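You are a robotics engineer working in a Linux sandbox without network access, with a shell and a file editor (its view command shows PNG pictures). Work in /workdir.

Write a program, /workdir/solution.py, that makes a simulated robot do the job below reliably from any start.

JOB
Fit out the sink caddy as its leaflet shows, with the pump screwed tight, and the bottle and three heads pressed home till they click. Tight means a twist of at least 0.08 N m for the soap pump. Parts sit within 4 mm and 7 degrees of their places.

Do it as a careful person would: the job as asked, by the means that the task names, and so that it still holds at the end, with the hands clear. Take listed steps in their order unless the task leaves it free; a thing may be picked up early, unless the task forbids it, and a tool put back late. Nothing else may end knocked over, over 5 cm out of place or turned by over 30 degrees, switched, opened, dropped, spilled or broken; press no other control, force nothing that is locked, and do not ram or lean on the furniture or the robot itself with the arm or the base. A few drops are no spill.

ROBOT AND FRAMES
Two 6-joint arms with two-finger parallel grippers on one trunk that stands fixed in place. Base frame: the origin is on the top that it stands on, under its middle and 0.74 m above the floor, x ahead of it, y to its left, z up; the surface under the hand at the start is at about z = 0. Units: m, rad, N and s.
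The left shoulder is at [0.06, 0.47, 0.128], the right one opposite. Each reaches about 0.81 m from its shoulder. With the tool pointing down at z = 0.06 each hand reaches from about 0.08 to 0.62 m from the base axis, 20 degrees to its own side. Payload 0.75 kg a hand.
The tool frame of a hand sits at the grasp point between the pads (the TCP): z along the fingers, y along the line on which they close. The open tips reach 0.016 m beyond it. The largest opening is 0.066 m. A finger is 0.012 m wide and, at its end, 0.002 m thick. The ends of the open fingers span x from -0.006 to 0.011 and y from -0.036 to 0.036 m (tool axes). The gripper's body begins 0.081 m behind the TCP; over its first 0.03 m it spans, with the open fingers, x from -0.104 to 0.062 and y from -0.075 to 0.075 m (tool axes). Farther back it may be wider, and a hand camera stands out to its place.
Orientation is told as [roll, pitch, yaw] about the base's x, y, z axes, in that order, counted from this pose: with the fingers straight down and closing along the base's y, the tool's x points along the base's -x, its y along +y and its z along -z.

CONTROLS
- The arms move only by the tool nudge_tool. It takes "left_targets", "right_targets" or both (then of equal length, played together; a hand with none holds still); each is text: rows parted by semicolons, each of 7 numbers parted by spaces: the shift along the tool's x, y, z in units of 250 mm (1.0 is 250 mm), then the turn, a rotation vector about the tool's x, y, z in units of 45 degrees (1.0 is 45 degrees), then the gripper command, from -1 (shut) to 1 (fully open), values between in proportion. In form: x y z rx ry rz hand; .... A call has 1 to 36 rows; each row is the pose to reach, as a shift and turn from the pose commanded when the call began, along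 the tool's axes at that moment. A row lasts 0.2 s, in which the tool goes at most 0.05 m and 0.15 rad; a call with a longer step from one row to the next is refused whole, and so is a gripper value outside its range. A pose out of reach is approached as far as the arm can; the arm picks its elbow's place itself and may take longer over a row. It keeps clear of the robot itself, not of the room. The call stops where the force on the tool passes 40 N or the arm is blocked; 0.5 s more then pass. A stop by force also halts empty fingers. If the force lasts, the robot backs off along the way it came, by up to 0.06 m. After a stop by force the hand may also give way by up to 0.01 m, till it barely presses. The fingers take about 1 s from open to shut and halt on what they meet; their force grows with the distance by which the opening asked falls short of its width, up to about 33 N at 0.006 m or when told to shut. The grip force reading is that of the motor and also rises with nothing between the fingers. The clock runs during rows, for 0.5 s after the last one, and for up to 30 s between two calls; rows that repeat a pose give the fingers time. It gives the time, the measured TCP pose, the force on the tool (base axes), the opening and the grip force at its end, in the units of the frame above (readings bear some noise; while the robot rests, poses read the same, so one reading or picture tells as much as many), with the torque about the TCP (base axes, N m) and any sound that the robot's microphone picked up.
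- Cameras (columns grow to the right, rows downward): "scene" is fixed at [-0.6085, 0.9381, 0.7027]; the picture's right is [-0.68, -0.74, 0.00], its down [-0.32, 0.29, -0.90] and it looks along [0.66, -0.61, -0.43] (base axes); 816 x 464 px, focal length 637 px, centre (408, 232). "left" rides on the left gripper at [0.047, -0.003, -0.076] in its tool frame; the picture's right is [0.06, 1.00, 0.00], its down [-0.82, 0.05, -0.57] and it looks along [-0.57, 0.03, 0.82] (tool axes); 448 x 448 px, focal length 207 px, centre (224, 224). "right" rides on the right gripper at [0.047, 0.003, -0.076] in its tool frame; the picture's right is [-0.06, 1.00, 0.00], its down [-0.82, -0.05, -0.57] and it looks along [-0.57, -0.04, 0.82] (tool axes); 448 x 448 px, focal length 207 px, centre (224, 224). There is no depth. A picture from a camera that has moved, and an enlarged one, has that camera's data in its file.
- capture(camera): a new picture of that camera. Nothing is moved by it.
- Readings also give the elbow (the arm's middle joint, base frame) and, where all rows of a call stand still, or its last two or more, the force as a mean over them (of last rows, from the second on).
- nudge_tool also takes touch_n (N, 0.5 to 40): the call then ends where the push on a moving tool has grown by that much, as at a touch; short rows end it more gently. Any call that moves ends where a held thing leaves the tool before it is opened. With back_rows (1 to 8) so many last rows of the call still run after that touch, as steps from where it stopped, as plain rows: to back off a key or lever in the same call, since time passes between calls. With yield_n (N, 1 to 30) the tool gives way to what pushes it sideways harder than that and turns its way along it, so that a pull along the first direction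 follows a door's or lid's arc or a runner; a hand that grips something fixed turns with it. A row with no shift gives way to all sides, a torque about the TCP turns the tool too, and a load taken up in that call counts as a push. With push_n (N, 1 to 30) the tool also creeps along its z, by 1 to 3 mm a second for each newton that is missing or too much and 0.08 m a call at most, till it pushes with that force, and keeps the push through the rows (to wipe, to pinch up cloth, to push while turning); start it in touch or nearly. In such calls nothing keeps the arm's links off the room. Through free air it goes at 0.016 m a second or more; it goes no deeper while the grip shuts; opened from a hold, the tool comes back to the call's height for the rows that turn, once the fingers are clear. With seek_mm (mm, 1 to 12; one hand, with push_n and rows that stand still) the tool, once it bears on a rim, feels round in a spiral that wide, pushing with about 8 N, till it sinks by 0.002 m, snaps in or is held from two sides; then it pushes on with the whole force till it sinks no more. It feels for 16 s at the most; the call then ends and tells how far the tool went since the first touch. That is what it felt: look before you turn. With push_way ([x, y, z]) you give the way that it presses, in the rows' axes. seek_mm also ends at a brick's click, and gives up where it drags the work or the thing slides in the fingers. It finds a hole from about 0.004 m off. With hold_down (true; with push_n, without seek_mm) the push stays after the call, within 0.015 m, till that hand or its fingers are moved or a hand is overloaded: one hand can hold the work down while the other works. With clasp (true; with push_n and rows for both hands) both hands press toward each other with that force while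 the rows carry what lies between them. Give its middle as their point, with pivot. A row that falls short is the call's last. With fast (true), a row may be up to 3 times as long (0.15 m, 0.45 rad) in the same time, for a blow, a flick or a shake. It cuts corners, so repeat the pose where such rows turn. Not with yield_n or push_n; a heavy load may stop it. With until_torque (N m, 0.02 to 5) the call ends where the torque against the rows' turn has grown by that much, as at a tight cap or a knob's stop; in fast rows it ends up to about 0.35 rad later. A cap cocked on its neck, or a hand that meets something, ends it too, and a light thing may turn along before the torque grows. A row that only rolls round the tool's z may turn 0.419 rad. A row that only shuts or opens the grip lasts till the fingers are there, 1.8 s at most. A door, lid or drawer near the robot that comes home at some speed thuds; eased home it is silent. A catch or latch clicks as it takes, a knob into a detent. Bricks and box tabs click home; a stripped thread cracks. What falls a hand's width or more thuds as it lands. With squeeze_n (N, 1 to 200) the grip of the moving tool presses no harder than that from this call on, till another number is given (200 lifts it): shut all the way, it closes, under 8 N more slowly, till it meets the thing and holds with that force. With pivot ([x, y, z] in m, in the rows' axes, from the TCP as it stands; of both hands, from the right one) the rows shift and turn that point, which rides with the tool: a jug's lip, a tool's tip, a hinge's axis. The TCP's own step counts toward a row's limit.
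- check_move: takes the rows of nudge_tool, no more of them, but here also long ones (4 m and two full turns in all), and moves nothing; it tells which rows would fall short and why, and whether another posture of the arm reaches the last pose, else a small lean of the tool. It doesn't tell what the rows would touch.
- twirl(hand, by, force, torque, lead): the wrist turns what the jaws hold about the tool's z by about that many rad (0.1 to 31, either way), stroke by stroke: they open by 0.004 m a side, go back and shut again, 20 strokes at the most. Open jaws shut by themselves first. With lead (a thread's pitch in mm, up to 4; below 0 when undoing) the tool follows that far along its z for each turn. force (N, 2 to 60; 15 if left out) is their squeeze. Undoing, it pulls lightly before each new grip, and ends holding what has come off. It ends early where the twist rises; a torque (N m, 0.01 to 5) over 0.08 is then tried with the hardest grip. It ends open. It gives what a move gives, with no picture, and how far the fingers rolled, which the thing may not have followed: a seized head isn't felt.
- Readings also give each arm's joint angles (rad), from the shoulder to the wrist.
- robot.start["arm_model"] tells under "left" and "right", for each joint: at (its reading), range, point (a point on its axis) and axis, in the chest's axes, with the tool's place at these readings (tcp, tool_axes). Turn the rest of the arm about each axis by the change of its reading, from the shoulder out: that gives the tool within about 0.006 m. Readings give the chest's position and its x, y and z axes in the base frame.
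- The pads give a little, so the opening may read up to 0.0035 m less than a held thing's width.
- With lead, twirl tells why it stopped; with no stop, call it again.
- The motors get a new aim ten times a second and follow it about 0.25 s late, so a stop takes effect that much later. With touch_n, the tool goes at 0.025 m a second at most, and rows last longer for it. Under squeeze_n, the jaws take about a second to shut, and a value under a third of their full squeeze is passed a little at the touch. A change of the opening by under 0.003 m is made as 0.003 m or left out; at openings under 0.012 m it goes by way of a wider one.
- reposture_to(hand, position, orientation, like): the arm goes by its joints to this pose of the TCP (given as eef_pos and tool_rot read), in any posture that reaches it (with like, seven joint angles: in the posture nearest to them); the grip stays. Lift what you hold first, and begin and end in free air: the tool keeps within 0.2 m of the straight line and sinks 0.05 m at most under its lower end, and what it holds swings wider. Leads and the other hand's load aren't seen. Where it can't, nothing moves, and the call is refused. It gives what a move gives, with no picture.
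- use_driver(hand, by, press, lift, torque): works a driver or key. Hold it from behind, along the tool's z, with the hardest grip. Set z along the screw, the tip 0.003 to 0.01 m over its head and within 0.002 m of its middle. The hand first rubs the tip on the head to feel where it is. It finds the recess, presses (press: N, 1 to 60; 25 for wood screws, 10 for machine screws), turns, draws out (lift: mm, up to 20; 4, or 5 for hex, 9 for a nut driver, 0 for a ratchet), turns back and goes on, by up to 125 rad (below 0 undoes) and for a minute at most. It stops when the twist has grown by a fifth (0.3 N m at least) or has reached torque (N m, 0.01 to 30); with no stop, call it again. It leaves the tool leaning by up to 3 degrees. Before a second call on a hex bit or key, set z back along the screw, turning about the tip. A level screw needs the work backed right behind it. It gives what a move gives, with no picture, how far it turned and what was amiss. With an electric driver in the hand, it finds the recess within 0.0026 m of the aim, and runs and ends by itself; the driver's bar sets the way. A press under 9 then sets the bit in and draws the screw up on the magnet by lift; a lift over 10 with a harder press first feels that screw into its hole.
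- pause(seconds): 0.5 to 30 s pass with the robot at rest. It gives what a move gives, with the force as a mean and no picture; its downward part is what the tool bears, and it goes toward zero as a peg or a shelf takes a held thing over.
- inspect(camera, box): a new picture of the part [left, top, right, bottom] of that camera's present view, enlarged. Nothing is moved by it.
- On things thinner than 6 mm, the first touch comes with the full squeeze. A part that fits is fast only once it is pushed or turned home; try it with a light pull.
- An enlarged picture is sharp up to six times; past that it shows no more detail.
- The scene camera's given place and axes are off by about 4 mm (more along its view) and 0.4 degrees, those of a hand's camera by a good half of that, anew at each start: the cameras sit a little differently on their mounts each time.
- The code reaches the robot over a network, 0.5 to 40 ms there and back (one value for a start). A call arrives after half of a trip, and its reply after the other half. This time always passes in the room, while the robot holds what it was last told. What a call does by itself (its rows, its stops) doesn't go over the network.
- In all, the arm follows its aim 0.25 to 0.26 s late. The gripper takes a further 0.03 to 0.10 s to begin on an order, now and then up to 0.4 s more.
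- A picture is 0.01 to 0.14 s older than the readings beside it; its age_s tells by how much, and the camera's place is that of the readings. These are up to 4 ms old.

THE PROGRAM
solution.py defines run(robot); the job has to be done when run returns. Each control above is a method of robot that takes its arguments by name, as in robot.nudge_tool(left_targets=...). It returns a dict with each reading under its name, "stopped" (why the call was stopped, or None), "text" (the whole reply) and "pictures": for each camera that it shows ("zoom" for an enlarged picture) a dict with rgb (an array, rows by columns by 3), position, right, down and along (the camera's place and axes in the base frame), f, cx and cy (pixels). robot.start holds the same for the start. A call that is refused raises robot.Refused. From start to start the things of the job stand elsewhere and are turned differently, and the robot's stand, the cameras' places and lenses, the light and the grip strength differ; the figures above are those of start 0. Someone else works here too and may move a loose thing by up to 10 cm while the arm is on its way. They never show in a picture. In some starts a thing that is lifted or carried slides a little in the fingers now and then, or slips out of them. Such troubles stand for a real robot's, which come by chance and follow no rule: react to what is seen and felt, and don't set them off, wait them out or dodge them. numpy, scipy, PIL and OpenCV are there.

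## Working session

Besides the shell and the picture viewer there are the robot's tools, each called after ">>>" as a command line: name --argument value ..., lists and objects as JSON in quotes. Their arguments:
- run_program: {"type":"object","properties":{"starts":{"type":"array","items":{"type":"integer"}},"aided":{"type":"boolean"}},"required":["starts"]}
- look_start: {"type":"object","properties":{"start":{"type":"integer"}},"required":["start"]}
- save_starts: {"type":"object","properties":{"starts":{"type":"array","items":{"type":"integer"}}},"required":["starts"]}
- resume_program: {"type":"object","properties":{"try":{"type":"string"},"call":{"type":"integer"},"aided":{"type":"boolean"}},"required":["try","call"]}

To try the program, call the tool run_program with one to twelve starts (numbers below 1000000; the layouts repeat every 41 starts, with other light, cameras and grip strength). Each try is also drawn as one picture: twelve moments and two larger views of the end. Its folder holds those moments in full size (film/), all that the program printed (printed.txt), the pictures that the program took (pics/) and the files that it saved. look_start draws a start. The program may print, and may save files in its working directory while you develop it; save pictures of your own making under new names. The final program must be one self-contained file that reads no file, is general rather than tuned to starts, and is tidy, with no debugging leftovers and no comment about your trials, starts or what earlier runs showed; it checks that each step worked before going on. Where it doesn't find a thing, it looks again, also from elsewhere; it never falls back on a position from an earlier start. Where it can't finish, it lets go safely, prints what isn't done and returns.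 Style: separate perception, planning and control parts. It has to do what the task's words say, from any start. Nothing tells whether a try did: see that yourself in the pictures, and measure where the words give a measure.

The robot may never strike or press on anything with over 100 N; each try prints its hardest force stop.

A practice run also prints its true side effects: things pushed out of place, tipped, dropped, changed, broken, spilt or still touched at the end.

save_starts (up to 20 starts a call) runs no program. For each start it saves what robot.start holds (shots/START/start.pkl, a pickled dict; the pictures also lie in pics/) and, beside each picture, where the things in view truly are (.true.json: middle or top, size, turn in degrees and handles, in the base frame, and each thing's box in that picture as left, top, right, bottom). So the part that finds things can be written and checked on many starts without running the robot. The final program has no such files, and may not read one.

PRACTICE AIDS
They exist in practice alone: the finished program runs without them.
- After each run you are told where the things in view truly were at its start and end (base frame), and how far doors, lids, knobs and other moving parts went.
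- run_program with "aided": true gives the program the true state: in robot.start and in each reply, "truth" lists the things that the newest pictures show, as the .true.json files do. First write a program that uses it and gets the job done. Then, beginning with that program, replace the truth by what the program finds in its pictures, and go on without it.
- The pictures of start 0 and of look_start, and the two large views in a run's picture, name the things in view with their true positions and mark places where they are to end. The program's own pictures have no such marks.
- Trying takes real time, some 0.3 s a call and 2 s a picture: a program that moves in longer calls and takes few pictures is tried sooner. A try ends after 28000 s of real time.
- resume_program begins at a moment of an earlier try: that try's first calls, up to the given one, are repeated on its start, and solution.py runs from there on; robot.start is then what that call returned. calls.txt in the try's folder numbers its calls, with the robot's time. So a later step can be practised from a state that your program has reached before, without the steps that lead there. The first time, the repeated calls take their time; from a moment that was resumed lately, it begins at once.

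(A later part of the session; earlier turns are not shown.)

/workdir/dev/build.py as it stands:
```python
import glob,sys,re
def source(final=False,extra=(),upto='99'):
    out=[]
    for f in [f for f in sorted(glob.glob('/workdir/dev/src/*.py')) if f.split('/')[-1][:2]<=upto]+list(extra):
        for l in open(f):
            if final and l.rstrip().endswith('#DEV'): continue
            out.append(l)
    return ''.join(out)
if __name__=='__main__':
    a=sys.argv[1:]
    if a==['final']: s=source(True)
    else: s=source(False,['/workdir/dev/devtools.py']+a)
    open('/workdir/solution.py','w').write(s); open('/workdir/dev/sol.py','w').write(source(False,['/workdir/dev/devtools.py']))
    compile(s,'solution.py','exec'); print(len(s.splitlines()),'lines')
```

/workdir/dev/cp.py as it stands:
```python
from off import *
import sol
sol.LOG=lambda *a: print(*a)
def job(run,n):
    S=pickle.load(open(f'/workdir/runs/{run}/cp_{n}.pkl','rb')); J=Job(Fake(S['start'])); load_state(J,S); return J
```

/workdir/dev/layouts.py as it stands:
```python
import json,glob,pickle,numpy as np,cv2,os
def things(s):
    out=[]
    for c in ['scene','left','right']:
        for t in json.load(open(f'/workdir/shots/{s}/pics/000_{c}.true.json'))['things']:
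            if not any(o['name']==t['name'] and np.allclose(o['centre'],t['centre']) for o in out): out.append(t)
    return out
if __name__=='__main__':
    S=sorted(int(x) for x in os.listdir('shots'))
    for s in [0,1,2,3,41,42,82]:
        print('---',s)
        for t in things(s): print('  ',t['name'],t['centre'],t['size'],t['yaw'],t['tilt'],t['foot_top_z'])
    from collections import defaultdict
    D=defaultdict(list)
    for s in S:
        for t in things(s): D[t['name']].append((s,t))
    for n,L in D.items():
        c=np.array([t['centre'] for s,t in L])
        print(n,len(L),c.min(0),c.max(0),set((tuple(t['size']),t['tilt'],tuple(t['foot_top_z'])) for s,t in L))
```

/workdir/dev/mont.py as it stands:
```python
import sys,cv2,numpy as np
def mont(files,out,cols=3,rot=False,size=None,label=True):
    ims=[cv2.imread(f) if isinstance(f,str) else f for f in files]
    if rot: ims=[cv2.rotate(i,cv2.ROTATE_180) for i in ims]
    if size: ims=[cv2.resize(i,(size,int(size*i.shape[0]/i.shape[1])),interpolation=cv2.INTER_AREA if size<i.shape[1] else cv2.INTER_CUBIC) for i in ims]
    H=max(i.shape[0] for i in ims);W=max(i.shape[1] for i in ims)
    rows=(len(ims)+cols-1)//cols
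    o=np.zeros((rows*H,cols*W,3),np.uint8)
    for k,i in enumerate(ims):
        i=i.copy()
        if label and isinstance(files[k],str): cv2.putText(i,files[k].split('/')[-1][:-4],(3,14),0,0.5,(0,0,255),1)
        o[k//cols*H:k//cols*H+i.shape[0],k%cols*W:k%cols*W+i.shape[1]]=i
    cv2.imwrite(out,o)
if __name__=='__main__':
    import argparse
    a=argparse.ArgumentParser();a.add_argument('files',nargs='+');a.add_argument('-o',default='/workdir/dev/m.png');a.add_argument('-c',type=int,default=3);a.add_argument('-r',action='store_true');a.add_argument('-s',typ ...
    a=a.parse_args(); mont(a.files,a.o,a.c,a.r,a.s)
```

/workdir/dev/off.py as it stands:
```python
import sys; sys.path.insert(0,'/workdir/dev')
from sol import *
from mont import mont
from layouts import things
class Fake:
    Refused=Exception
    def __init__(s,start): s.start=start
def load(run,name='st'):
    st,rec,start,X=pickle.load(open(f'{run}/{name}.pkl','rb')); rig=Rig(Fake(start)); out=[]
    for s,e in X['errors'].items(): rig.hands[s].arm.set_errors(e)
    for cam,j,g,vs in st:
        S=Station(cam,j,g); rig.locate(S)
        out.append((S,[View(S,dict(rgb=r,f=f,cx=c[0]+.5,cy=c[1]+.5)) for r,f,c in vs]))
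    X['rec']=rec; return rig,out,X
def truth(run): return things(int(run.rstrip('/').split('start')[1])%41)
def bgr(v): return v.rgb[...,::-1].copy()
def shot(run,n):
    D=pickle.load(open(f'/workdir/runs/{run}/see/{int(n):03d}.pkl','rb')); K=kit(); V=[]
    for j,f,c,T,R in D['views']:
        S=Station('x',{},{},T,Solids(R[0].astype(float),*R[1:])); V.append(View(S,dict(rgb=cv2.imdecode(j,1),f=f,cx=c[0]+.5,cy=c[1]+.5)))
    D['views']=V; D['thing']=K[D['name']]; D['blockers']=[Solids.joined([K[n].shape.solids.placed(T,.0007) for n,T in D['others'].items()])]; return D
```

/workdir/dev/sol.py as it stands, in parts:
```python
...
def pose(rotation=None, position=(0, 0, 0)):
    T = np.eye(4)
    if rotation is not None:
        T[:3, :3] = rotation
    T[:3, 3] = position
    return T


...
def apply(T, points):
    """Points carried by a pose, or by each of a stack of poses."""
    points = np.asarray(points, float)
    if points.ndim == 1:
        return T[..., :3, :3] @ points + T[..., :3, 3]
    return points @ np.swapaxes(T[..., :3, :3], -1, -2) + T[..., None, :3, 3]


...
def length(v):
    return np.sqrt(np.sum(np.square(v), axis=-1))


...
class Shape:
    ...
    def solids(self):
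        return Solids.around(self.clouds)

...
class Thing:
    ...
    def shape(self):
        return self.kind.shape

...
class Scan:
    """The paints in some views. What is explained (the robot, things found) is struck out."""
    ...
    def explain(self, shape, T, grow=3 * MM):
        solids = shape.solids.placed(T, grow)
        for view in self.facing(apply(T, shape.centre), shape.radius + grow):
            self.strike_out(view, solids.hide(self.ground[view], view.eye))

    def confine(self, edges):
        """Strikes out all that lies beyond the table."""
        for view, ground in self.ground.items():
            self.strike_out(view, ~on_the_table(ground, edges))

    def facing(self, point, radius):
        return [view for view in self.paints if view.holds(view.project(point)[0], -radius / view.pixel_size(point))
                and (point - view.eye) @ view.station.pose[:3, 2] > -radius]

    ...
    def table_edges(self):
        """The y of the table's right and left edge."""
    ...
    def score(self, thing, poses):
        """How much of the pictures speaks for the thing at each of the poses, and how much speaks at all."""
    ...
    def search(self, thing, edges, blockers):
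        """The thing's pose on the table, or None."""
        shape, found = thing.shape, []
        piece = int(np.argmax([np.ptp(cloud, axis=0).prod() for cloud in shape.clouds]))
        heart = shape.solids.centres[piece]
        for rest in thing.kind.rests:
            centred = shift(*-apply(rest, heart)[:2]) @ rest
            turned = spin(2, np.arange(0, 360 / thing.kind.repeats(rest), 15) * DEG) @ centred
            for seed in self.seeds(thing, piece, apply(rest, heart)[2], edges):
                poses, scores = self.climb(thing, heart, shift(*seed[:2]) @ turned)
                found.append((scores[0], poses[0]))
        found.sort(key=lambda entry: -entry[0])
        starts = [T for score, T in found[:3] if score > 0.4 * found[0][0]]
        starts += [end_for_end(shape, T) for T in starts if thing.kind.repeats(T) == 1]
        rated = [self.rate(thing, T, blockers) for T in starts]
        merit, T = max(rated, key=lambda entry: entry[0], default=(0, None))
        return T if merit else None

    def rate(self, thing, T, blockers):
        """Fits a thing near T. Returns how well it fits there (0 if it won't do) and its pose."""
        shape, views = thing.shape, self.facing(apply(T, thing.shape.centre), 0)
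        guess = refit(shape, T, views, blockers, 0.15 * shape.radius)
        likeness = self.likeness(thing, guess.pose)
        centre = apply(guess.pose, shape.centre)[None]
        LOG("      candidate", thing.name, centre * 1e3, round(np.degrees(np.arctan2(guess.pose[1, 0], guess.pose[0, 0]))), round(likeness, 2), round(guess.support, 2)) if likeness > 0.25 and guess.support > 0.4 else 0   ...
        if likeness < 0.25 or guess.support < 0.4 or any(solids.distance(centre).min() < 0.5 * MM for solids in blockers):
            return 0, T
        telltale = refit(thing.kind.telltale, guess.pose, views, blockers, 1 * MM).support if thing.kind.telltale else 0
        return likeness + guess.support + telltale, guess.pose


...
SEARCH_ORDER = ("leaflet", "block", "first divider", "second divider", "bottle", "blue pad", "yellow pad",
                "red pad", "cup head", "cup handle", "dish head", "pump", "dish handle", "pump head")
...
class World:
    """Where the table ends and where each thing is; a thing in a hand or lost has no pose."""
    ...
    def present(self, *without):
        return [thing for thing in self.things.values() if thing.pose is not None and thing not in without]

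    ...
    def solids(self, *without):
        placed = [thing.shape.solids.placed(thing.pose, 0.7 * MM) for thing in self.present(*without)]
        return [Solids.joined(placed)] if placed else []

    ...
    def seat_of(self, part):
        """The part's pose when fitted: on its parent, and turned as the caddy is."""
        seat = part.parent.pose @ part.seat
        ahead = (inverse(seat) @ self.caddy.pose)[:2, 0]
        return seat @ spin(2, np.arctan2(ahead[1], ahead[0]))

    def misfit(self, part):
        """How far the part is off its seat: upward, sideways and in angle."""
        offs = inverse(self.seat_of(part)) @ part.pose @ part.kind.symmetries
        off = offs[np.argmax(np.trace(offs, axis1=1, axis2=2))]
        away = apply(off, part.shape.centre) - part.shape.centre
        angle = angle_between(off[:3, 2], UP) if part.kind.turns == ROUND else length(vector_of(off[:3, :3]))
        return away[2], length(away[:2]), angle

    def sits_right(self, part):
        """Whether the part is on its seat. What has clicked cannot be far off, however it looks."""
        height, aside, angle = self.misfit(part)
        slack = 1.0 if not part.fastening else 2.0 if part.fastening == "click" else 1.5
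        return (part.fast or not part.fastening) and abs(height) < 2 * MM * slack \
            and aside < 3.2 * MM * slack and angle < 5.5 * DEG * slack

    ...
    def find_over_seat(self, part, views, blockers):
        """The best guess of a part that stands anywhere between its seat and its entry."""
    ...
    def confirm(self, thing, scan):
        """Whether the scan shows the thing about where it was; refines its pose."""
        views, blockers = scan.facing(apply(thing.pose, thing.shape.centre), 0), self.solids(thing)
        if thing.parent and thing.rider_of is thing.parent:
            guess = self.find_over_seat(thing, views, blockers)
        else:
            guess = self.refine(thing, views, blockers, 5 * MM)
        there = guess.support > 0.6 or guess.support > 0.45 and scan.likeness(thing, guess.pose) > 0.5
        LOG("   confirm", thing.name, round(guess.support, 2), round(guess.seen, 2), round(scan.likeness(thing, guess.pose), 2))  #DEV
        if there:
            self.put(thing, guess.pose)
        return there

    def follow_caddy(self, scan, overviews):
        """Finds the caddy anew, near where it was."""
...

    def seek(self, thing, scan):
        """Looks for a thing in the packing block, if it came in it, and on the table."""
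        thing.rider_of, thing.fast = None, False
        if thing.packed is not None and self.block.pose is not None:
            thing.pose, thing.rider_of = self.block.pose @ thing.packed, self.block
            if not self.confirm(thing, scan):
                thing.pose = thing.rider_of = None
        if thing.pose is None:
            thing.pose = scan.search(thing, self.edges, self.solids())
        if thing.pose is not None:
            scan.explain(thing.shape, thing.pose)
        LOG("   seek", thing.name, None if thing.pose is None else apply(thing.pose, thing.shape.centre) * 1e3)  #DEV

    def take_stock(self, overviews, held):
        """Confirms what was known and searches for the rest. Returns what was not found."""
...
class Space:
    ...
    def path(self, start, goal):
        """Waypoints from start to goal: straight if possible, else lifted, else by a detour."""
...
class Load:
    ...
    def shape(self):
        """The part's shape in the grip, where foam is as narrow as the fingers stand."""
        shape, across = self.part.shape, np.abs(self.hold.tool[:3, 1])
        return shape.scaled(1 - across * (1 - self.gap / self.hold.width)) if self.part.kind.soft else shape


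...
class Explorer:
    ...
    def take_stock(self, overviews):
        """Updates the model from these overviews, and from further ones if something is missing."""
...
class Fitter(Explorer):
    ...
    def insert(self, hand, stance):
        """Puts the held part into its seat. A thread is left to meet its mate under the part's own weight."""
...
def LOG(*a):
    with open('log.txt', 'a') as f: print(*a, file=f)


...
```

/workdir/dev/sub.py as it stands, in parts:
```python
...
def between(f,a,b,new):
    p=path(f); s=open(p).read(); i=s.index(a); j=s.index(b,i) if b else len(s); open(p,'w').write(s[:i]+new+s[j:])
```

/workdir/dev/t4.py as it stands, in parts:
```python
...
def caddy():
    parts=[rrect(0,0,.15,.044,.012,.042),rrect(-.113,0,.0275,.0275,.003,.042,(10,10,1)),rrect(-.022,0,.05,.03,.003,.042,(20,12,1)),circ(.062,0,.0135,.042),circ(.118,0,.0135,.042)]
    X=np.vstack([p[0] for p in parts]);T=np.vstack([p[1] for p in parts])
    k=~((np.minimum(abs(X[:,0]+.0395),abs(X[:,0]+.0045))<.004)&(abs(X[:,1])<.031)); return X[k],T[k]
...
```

View /workdir/dev/m.png

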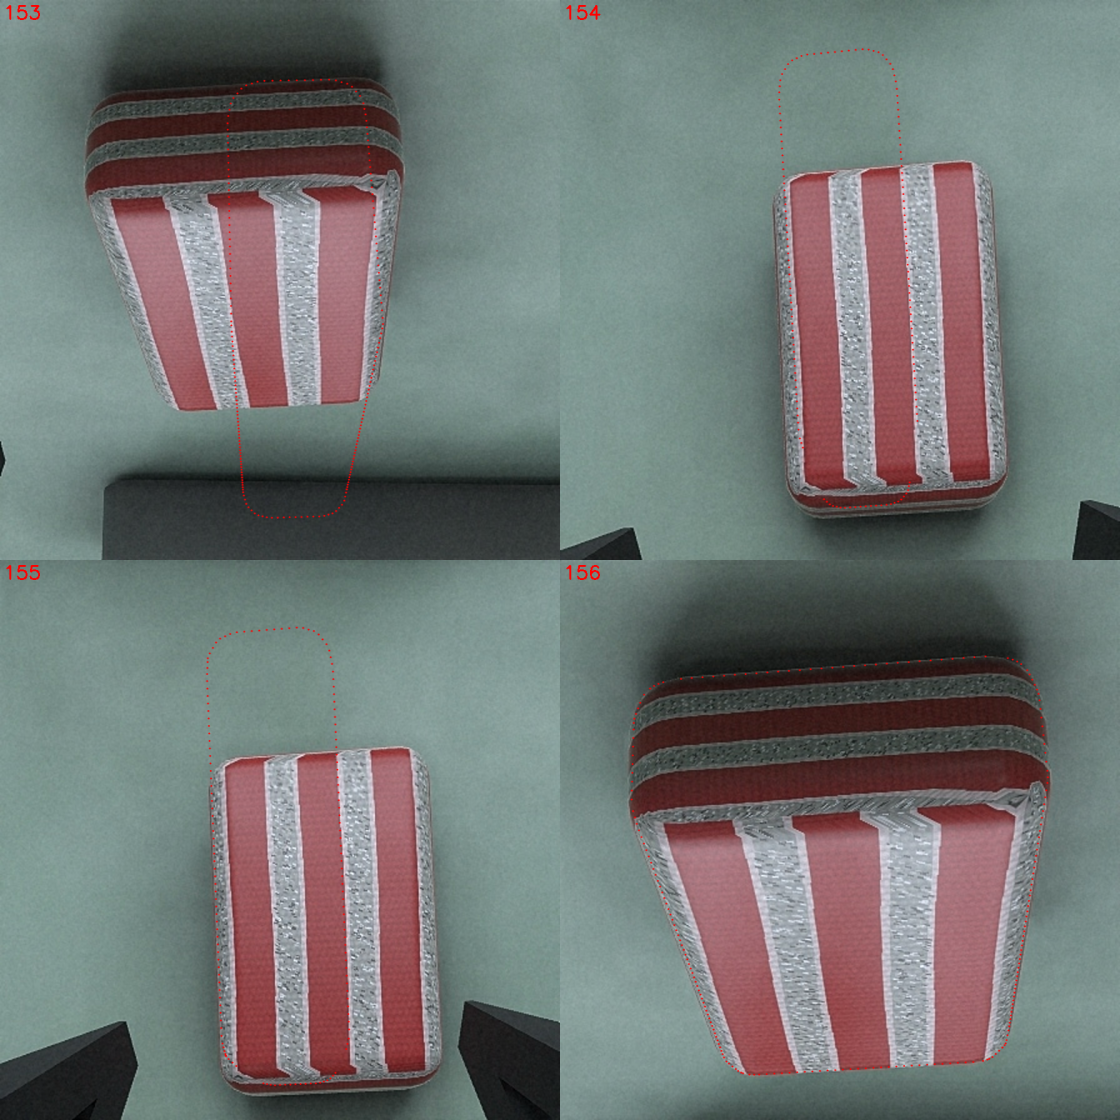

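```bash
cd /workdir && grep -h "candidate.*pad\|seek.*pad" runs/060_start8/log.txt | head -14; cd dev; cat > t38.py <<'E'
from off import *
import sol
sol.LOG=lambda *a: None
rows=[]
orig=Scan.rate
def rate(self,thing,T,blockers):
    m,P=orig(self,thing,T,blockers)
    if m:
        tot,w=self.score(thing,P[None]); rows.append((thing.name,apply(P,thing.shape.centre)*1e3,m,tot[0]/w[0],tot[0],w[0],P))
    return m,P
Scan.rate=rate
out_all=[]
for f in sorted(glob.glob('/workdir/runs/06*/st1.pkl')+glob.glob('/workdir/runs/056*/st1.pkl')):
    run=os.path.dirname(f); rows.clear(); rig,out,X=load(run,'st1'); W=World(); W.caddy.pose=X['caddy']; W.take_stock([v for s_,v in out],[])
    for name in dict.fromkeys(r[0] for r in rows):
        R=sorted([r for r in rows if r[0]==name],key=lambda r:-r[2]); best=R[0]; top=max(r[4] for r in R)
        other=[r for r in R if abs(r[1][2]-best[1][2])>3 or length(r[1]-best[1])>12]
        if other and other[0][2]>best[2]-0.35: print(run[-9:],name,*['%s m%.2f l%.2f t%.2f |'%(r[1].round(),r[2],r[3],r[4]/top) for r in (best,other[0])])
E
time python3 t38.py
```

```text
      candidate blue pad [[365.16 261.43  12.4 ]] -139 0.58 0.75
      candidate blue pad [[365.91 265.85  27.6 ]] 106 0.57 0.54
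   seek blue pad [365.16 261.43  12.4 ]
      candidate yellow pad [[102.53 128.64  12.41]] -73 0.72 0.77
      candidate yellow pad [[100.31 120.83  27.61]] -107 0.68 0.52
   seek yellow pad [102.53 128.64  12.41]
      candidate red pad [[216.44 -98.06  12.39]] -22 0.65 0.69
      candidate red pad [[215.39 -91.98  27.6 ]] 98 0.81 0.6
   seek red pad [215.39 -91.98  27.6 ]
      candidate red pad [[ 225.08 -101.69   12.4 ]] -121 0.62 0.61
   seek red pad [ 225.08 -101.69   12.4 ]
56_start1 blue pad [432. 374.  12.] m1.28 l0.60 t1.00 | [432. 370.  28.] m0.95 l0.55 t0.59 |
56_start2 blue pad [ 93. 232.  12.] m1.38 l0.60 t1.00 | [ 93. 239.  28.] m1.14 l0.57 t0.76 |
56_start2 yellow pad [337. 576.  12.] m1.55 l0.69 t1.00 | [333. 562.  42.] m1.23 l0.79 t0.70 |
56_start2 red pad [296. 359.  12.] m1.47 l0.62 t1.00 | [288. 360.  28.] m1.30 l0.71 t0.75 |
6_start22 blue pad [462. 350.  12.] m1.30 l0.57 t1.00 | [456. 348.  28.] m0.97 l0.56 t0.72 |
6_start22 yellow pad [243. 227.  12.] m1.36 l0.66 t1.00 | [243. 229.  28.] m1.28 l0.71 t0.82 |
56_start3 blue pad [ 51. 168.  12.] m1.26 l0.63 t1.00 | [ 62. 162.  28.] m1.05 l0.56 t0.60 |
56_start3 yellow pad [205.  70.  12.] m1.54 l0.68 t1.00 | [204.  67.  28.] m1.25 l0.74 t0.70 |
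56_start4 leaflet [576.  22. 132.] m1.35 l0.86 t1.00 | [572.   7. 133.] m1.12 l0.69 t0.21 |
56_start5 bottle [114.  93.  27.] m1.59 l0.82 t1.00 | [122. 105.  27.] m1.36 l0.74 t0.92 |
56_start5 blue pad [160. 301.  12.] m1.13 l0.60 t1.00 | [160. 302.  28.] m1.12 l0.66 t0.86 |
56_start6 blue pad [274. 485.  12.] m1.28 l0.65 t1.00 | [262. 488.  28.] m1.16 l0.61 t0.71 |
56_start6 red pad [449. 241.  12.] m1.27 l0.63 t1.00 | [446. 251.  28.] m1.10 l0.56 t0.68 |
56_start7 blue pad [ 42. 222.  12.] m1.32 l0.62 t1.00 | [ 44. 228.  28.] m1.01 l0.58 t0.73 |
56_start7 yellow pad [468. -65.  12.] m1.51 l0.66 t1.00 | [459. -66.  28.] m1.20 l0.61 t0.64 |
56_start7 red pad [182. 307.  12.] m1.30 l0.62 t1.00 | [190. 303.  28.] m1.08 l0.61 t0.67 |
0_start10 blue pad [493. 359.  12.] m1.27 l0.53 t1.00 | [484. 360.  42.] m0.99 l0.51 t0.62 |
0_start10 yellow pad [102. 255.  12.] m1.50 l0.69 t1.00 | [111. 252.  28.] m1.33 l0.70 t0.69 |
0_start11 red pad [ 190. -111.   12.] m1.33 l0.71 t1.00 | [ 192. -122.   28.] m1.17 l0.67 t0.75 |
0_start12 red pad [326.  53.  12.] m1.35 l0.67 t1.00 | [328.  50.  28.] m1.29 l0.78 t0.84 |
0_start13 red pad [200. 151.  12.] m1.39 l0.68 t1.00 | [198. 142.  28.] m1.32 l0.72 t0.82 |
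0_start14 blue pad [430. 459.  12.] m1.40 l0.62 t1.00 | [422. 458.  42.] m1.11 l0.68 t0.68 |
0_start14 yellow pad [272. 318.  12.] m1.60 l0.69 t1.00 | [273. 316.  28.] m1.37 l0.71 t0.70 |
0_start16 blue pad [104. 103.  12.] m1.28 l0.61 t1.00 | [104. 112.  28.] m1.05 l0.59 t0.75 |
0_start17 blue pad [121. 256.  12.] m1.25 l0.62 t1.00 | [121. 258.  28.] m1.19 l0.66 t0.78 |
0_start17 yellow pad [324. 537.  12.] m1.66 l0.67 t1.00 | [314. 528.  42.] m1.57 l0.85 t0.69 |
0_start17 red pad [151.  89.  12.] m1.39 l0.65 t1.00 | [144.  87.  28.] m1.10 l0.64 t0.66 |
60_start8 blue pad [365. 261.  12.] m1.33 l0.58 t1.00 | [366. 266.  28.] m1.11 l0.57 t0.73 |
60_start8 yellow pad [103. 129.  12.] m1.48 l0.72 t1.00 | [100. 121.  28.] m1.21 l0.68 t0.75 |
60_start8 red pad [215. -92.  28.] m1.41 l0.81 t0.81 | [216. -98.  12.] m1.34 l0.65 t1.00 |
60_start9 blue pad [229. 383.  12.] m1.41 l0.65 t1.00 | [233. 393.  28.] m1.06 l0.64 t0.71 |
real	2m52.320s
user	2m58.837s
sys	0m0.583s
```

```bash
cd /workdir && cat > /tmp/e.py <<'E'
import sys; sys.path.insert(0,'dev'); from sub import *
sub('40_detection','self.rate(thing, T, blockers) for T in starts]','self.rate(thing, T, blockers, found[0][0]) for T in starts]')
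sub('40_detection','''    def rate(self, thing, T, blockers):
        """Fits a thing near T. Returns how well it fits there (0 if it won't do) and its pose."""''','''    def rate(self, thing, T, blockers, top):
        """Fits a thing near T. Returns how well it fits there (0 if it won't do) and its pose. top is
        the best score of any pose."""''')
sub('40_detection','''        likeness = self.likeness(thing, guess.pose)
        centre = apply(guess.pose, shape.centre)[None]
''','''        (score,), (weight,) = self.score(thing, guess.pose[None])
        likeness, centre = score / weight, apply(guess.pose, shape.centre)[None]
''')
sub('40_detection','return likeness + guess.support + telltale, guess.pose','return likeness + guess.support + score / top + telltale, guess.pose')
sub('45_world','scan.facing(apply(thing.pose, thing.shape.centre), 0), self.solids(thing)','scan.facing(apply(thing.pose, thing.shape.centre), thing.shape.radius / 2), self.solids(thing)')
between('45_world','    def seek(self',None,'''    def found_in(self, thing, carrier, T, scan):
        thing.pose, thing.rider_of = T, carrier
        if not self.confirm(thing, scan):
            thing.pose = thing.rider_of = None
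        return thing.pose is not None

    def seek(self, thing, scan):
        """Looks for a thing in the packing block, if it came in it, on the table and, if it is its
        turn, in its seat."""
        thing.rider_of = None
        if thing.packed is None or self.block.pose is None \\
                or not self.found_in(thing, self.block, self.block.pose @ thing.packed, scan):
            thing.pose = scan.search(thing, self.edges, self.solids())
        if thing.pose is None and thing is next(part for part in self.parts if not part.fitted):
            self.found_in(thing, thing.parent, self.seat_of(thing), scan)
        if thing.pose is not None:
            thing.fast &= thing.rider_of is thing.parent
            scan.explain(thing.shape, thing.pose)
        LOG("   seek", thing.name, None if thing.pose is None else apply(thing.pose, thing.shape.centre) * 1e3)  #DEV

    def take_stock(self, overviews, held):
        """Confirms what was known and searches for the rest. Returns what was not found; that
        stays in the model where it was last seen."""
        scan = Scan([view for group in overviews for view in group[1:]])
        self.edges = self.edges or scan.table_edges()
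        scan.confine(self.edges)
        if not self.confirm(self.caddy, scan):
            self.follow_caddy(scan, overviews)
        loose = [thing for thing in map(self.things.get, SEARCH_ORDER) if not thing.fitted and thing not in held]
        lost = {thing: (thing.pose, thing.rider_of) for thing in loose
                if thing.pose is None or not self.confirm(thing, scan)}
        for thing in lost:
            thing.pose = None
        for thing in self.present():
            scan.explain(thing.shape, thing.pose)
        for thing in lost:
            self.seek(thing, scan)
        missing = [thing for thing in lost if thing.pose is None]
        for thing in missing:
            thing.pose, thing.rider_of = lost[thing]
        return missing
''')
E
python3 /tmp/e.py; python3 dev/build.py; cd dev; cat > t39.py <<'E'
from cp import *
sol.LOG=lambda *a: None
for run in sorted(glob.glob('/workdir/runs/%03d_*'%int(sys.argv[1]))):
    n=max(int(f.split('_')[-1][:-4]) for f in glob.glob(run+'/cp_*.pkl')); J=job(run.split('/')[-1],n); W=J.world
    rig,out,X=load(run,'end'); scan=Scan([v for s,g in out for v in g[1:]]); W.confirm(W.caddy,scan); txt=[]
    for p in W.parts:
        if not p.fitted: continue
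        V=scan.facing(apply(p.pose,p.shape.centre),p.shape.radius/2); g=W.find_over_seat(p,V,W.solids(p)); old=p.pose; p.pose=g.pose; m=W.misfit(p); ok=W.sits_right(p); p.pose=old
        txt.append('%s %.2f/%.2f %.0f %.0f %.0f%s'%(p.name[:2]+p.name.split()[-1][:2],g.support,scan.likeness(p,g.pose),m[0]*1e3,m[1]*1e3,np.degrees(m[2]),'' if ok else ' BAD'))
    print(run[-7:],' | '.join(txt))
E
time python3 t39.py 60
```

```text
2850 lines
start10 fidi 0.83/0.22 0 2 2 | sedi 0.70/0.14 -10 3 2 BAD | bobo 0.99/0.64 0 0 3 | pupu 0.92/0.18 1 1 1 | puhe 0.80/0.35 0 1 2 | diha 0.80/0.26 0 0 1 | cuha 0.98/0.89 -2 1 1 | dihe 0.68/0.69 1 1 2 | cuhe 0.96/0.99 1 0 1 | blpa 0.71/0.45 -0 1 1 | yepa 0.87/0.64 1 0 3 | repa 0.88/0.70 -1 1 2
start11 fidi 0.67/0.07 -1 1 0 | sedi 0.79/0.09 -0 1 1 | bobo 0.91/0.66 -0 0 1 | pupu 0.90/0.24 -0 1 2 | puhe 0.88/0.76 -2 2 4 | diha 1.00/0.09 -1 1 0 | cuha 0.14/0.89 35 0 1 BAD | dihe 0.77/0.70 -2 0 1 | cuhe 0.94/1.00 2 2 2 | blpa 0.76/0.16 -4 2 1 BAD | yepa 0.98/0.40 -0 0 1 | repa 0.85/0.22 -3 2 4 BAD
start12 fidi 0.90/0.24 -1 1 1 | sedi 0.87/0.35 -1 1 2 | bobo 0.98/0.62 -1 1 1 | pupu 0.97/0.22 -1 0 2 | puhe 0.91/0.56 -0 1 1 | diha 0.98/0.02 1 1 1 | cuha 0.97/0.48 -1 1 1 | dihe 0.75/0.58 1 1 1 | cuhe 0.91/0.99 2 1 1 | blpa 0.86/0.33 -2 0 1 | yepa 0.92/0.50 -0 3 1
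start13 fidi 0.91/0.33 -0 1 1 | sedi 0.86/0.41 -3 1 4 BAD | bobo 0.97/0.76 -1 0 1 | pupu 0.96/0.26 -0 0 1 | puhe 0.93/0.38 -1 1 2 | diha 0.73/0.20 -0 1 0 | cuha 0.97/0.54 -2 1 1 | dihe 0.73/0.74 -0 1 1 | cuhe 0.94/0.96 1 1 1 | blpa 0.86/0.64 -1 2 2 | yepa 0.93/0.68 -0 3 1 | repa 0.82/0.58 -1 3 4
start14 fidi 0.95/0.37 -1 1 2 | sedi 0.85/-0.03 0 1 1 | bobo 0.94/0.64 -1 0 1 | pupu 0.95/0.09 -0 0 3 | puhe 0.98/0.23 2 0 1 | diha 0.97/0.07 -1 1 1 | cuha 1.00/0.66 -1 0 1 | dihe 0.72/0.69 1 1 1 | cuhe 0.94/1.00 2 2 1 | blpa 0.85/0.40 -1 1 1 | yepa 0.99/0.44 0 2 3 | repa 0.90/0.28 -3 2 2 BAD
start15 fidi 0.90/0.01 -1 0 0 | sedi 0.91/-0.06 -1 1 1 | bobo 0.97/0.69 -0 0 1 | pupu 0.98/0.21 1 0 0 | puhe 0.94/0.37 1 1 2 | diha 0.95/0.20 -0 1 0 | cuha 0.96/0.50 -1 0 0 | dihe 0.78/0.70 1 1 0 | cuhe 0.94/0.98 2 3 1 | blpa 0.85/0.48 -1 1 1 | yepa 0.98/0.66 0 1 3 | repa 0.89/0.63 -1 2 1
start16 fidi 0.25/0.21 35 2 1 BAD | sedi 0.00/0.00 0 1 0 | bobo 0.97/0.71 -1 1 3 | pupu 0.90/0.15 -1 1 2 | puhe 0.94/0.03 -1 1 2 | diha 0.00/0.36 -1 2 1 | cuha 0.00/0.00 -1 1 1 | dihe 0.00/0.00 1 1 1 | cuhe 0.00/0.00 1 2 1 | blpa 0.87/0.46 2 1 1 | yepa 0.00/-0.01 0 1 2 | repa 0.00/0.00 -1 1 4
start17 fidi 0.98/0.06 0 0 0 | sedi 0.96/0.07 0 1 1 | bobo 0.99/0.68 -0 0 2 | pupu 0.97/0.21 -0 0 2 | puhe 0.83/0.78 1 1 2 | diha 0.96/0.52 0 1 1 | cuha 1.00/0.39 -1 0 1 | dihe 0.78/0.82 1 0 1 | cuhe 0.97/1.00 1 1 1 | blpa 0.86/0.24 0 1 3 | yepa 0.99/0.38 0 1 2 | repa 0.89/0.31 -1 1 3
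_start8 fidi 0.96/-0.07 0 0 1 | sedi 1.00/-0.20 0 0 1 | bobo 0.96/0.64 -0 0 2 | pupu 0.99/-0.09 1 0 3 | puhe 0.94/0.05 -2 2 2 | diha 1.00/0.15 0 1 1 | cuha 0.96/0.48 -0 1 0 | dihe 0.73/0.69 1 1 0 | cuhe 0.96/0.99 1 1 1 | blpa 0.88/0.22 -2 1 3 BAD | yepa 1.00/0.33 0 1 2 | repa 0.85/0.11 -1 2 3
_start9 fidi 0.89/0.27 -0 1 1 | sedi 0.99/0.19 -1 1 1 | bobo 0.98/0.69 -1 1 2 | pupu 0.90/0.30 -0 1 4 | puhe 0.92/0.66 -2 4 3 | diha 1.00/0.13 1 0 1 | cuha 0.96/0.60 -2 1 1 | dihe 0.75/0.65 -1 0 1 | cuhe 0.93/1.00 2 2 1 | blpa 0.85/0.42 -2 1 4 BAD | yepa 0.93/0.58 1 1 1 | repa 0.91/0.53 -2 0 1 BAD
real	0m20.196s
user	0m24.603s
sys	0m0.328s
```

```bash
cd /workdir && ls dev/src && wc -l dev/src/* solution.py && cat dev/src/90_job*
```

```text
00_head.py
10_shapes.py
15_parts.py
20_kinematics.py
30_vision.py
35_calibration.py
40_detection.py
45_world.py
50_space.py
55_regrasp.py
70_control.py
80_explore.py
85_skills.py
90_job.py
   299 dev/src/00_head.py
    48 dev/src/10_shapes.py
   146 dev/src/15_parts.py
   158 dev/src/20_kinematics.py
   199 dev/src/30_vision.py
   112 dev/src/35_calibration.py
   182 dev/src/40_detection.py
   170 dev/src/45_world.py
   210 dev/src/50_space.py
   233 dev/src/55_regrasp.py
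   212 dev/src/70_control.py
   145 dev/src/80_explore.py
   417 dev/src/85_skills.py
   183 dev/src/90_job.py
  2850 solution.py
  5564 total


# ======================================================================================
# The job
# ======================================================================================

ATTEMPTS = 10
ATTEMPTS = 6  #DEV


class Job(Fitter):
    """Takes the parts in the leaflet's order, checks each and copes with what goes wrong."""

    def __init__(self, robot):
        super().__init__(robot)
        self.shunned, self.step, self.moved, self.unheard = {}, None, set(), 0

    def route(self, part, *layouts):
        """The planner for a part among the other things as they stand now, or as in the layouts."""
        terrain = self.terrain_with(*layouts or [self.world.layout(part)])
        spaces = {hand.side: Space(hand.arm, terrain, arm_balls(self.rig.other(hand).arm, PARKED))
                  for hand in self.hands}
        seat = self.world.planned(part)[part.parent] @ part.seat if layouts else self.world.seat_of(part)
        return Route(spaces, part, seat, self.shunned)

    def attempt(self, purpose, stance):
        """Notes the step that is being tried, so that another is preferred if it fails."""
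        self.step = (purpose, stance.side, stance.hold)
        LOG("  ", purpose, stance.side, "lean", round(np.degrees(np.arccos(min(1, -stance.tool[2, 2])))), "up", stance.upward, "cost", round(stance.cost, 2), stance.tool[:3, 3] * 1e3)  #DEV
        return stance

    def in_the_way(self, part):
        """The part that has to be moved now so that this one can be picked up in its turn, if any."""
        layout = {**self.world.layout(part), **self.world.planned(part)}
        if not self.route(part, layout).blocked():
            return None
        near = [other for other in self.world.loose() if length(other.pose[:3, 3] - part.pose[:3, 3]) < 0.2]
        return next((other for other in sorted(near, key=lambda other: other is not part)
                     if other not in self.moved and not self.route(other, self.world.layout(other)).blocked()
                     and (other is part or not self.route(part, {**layout, other: None}).blocked())), None)

    def move_aside(self, part):
        """Sets a part, in a hand or on the table, down where it will be free in its turn."""
        later = self.route(part, self.world.layout(part), self.world.planned(part))
        if part.pose is not None:
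            now = self.route(part, self.world.layout(part))
            index = later.aside(now.options, now.starts.cost[0] + now.penalty("pick", now.options))[0]
            self.pick(part, self.attempt("pick", now.starts.stance(0, index)))
        hand = self.carrier()
        self.set_down(hand, self.attempt("table", later.aside([(hand.side, hand.load.hold)], np.zeros(1))[1]))

    def make_room(self, part):
        """Sees to it that this part and all later ones can be picked up."""
        if self.carrier() and self.carrier().load.part is not part:
            self.move_aside(self.carrier().load.part)
        for other in map(self.in_the_way, [] if self.carrier() else self.world.loose()):
            if other:
                self.moved.add(other)
                self.move_aside(other)

    def bring(self, part):
        """Takes the part, by as many changes of grip as it needs, into its seat. Returns the hand."""
        for _ in range(8):
            hand = self.carrier()
            if hand is None:
                self.pick(part, self.attempt("pick", self.route(part).from_rest()))
                checkpoint(self, "picked")  #DEV
                continue
            purpose, stance = self.route(part).from_hand(hand.side, hand.load.hold)
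            if purpose == "seat":
                self.insert(hand, self.attempt(purpose, stance))
                return hand
            if purpose == "table":
                self.set_down(hand, self.attempt(purpose, stance))
            else:
                self.hand_over(hand, self.attempt(purpose, stance[0]), stance[1])
        raise Trouble(f"the {part.name} did not get to its place")

    def revisit(self, skill, part, holds):
        """Uses a skill on a part that stands in its parent, if a hand can get at it, and looks at the result."""
        stance = self.route(part).in_place(skill.__name__, holds)
        if stance:
            self.verify(skill(part, self.attempt(skill.__name__, stance)), part)

    def secure(self, part):
        """Presses home what has a latch, in the grip and then with the fingertips, till every latch
        up to this part has been heard to take, or has borne the hardest push twice and sits low."""
        due = self.world.latching(part)
        owed = lambda: len(due) - (self.rig.clicks - self.rig.pops + self.unheard)
        for other in 2 * due[:2]:
            for skill, holds in ((self.reseat, other.kind.holds), (self.push, other.kind.pushes)):
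                if owed() > 0:
                    self.revisit(skill, other, holds)
        if part in due:
            part.fast = owed() <= 0 or self.world.misfit(part)[0] < 2 * MM
        self.unheard += owed() - sum(not other.fast for other in due)

    def fit_part(self, part):
        """One try at fitting a part; it counts as fitted once it is seen to sit right."""
        self.make_room(part)
        if part.pose is None and not self.carrier():
            raise Trouble(f"the {part.name} was not found")
        if part.rider_of is not part.parent:
            self.verify(self.bring(part), part)
        elif not self.world.sits_right(part) and not self.world.ready_to_fasten(part):
            self.revisit(self.reseat, part, part.kind.holds)
        checkpoint(self, "released")  #DEV
        if part.fastening == "screw" and self.world.ready_to_fasten(part) and not self.world.sits_right(part):
            self.secure(part)
            route, part.fast = self.route(part), False
            self.verify(self.screw(part, self.attempt("turn", route.for_turning()), route), part)
        if self.world.ready_to_fasten(part) or not part.fastening:
            self.secure(part)
        part.fitted = self.world.sits_right(part)

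    def retreat(self):
        """Lets go of all that is not safely held and takes both hands out of the way."""
        for hand in self.hands:
            if hand.load and hand.load.part.rider_of:
                hand.load.part.pose, hand.load = hand.tool @ hand.load.pose, None
            if not hand.holds():
                hand.load = None
                self.rig.grip(hand, min(hand.gap + 10 * MM, OPEN))
        for hand in sorted(self.hands, key=lambda hand: -hand.tool[2, 3]):
            with suppress(Trouble):
                self.draw_back(hand, hand.tool, np.clip(0.17 - hand.tool[2, 3], 0.04, HOVER), 1)
            self.go(hand, PARKED)
            if not hand.load:
                self.rig.grip(hand, OPEN)

    def empty_hands(self):
        for hand in self.hands:
            if hand.load:
                self.put_away(hand)
                self.go(hand, PARKED)

    def prepare(self):
        self.rise()
        self.take_stock(self.get_bearings())

    def finish(self, part):
        self.shunned, lost_track, carried = {}, False, None
        for _ in range(ATTEMPTS):
            self.step = None
            try:
                if lost_track:
                    self.retreat()
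                    if self.carrier() and self.carrier().load is carried:
                        self.empty_hands()
                    carried = self.carrier() and self.carrier().load
                    self.take_stock(self.overviews())
                    lost_track = False
                checkpoint(self, part.name)  #DEV
                self.fit_part(part)
                if part.fitted:
                    return
                raise Stuck(f"the {part.name} does not sit right yet")
            except Trouble as trouble:
                print(f"Trying again: {trouble}.")
                LOG("TROUBLE", self.rig.robot.n, trouble)  #DEV
                lost_track = not isinstance(trouble, Stuck)
                self.shunned[self.step] = self.shunned.get(self.step, 0.0) + (3.0 if isinstance(trouble, OutOfReach) else 0.5)
        raise Trouble(f"the {part.name} could not be fitted")

    def work(self):
        try:
            self.prepare()
            for part in self.world.parts:
                if not part.fitted:
                    self.finish(part)
        except Trouble as trouble:
            print(f"Giving up: {trouble}.")
        for step in (self.retreat, self.empty_hands):
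            with suppress(Trouble):
                step()
        undone = [part.name for part in self.world.parts if not part.fitted]
        undone += ["a latch that was not heard to click"] * (self.unheard > 0)
        print("Not done: " + ", ".join(undone) + "." if undone else "All parts are fitted.")


def run(robot):
    cv2.setNumThreads(1)
    Job(robot).work()
```

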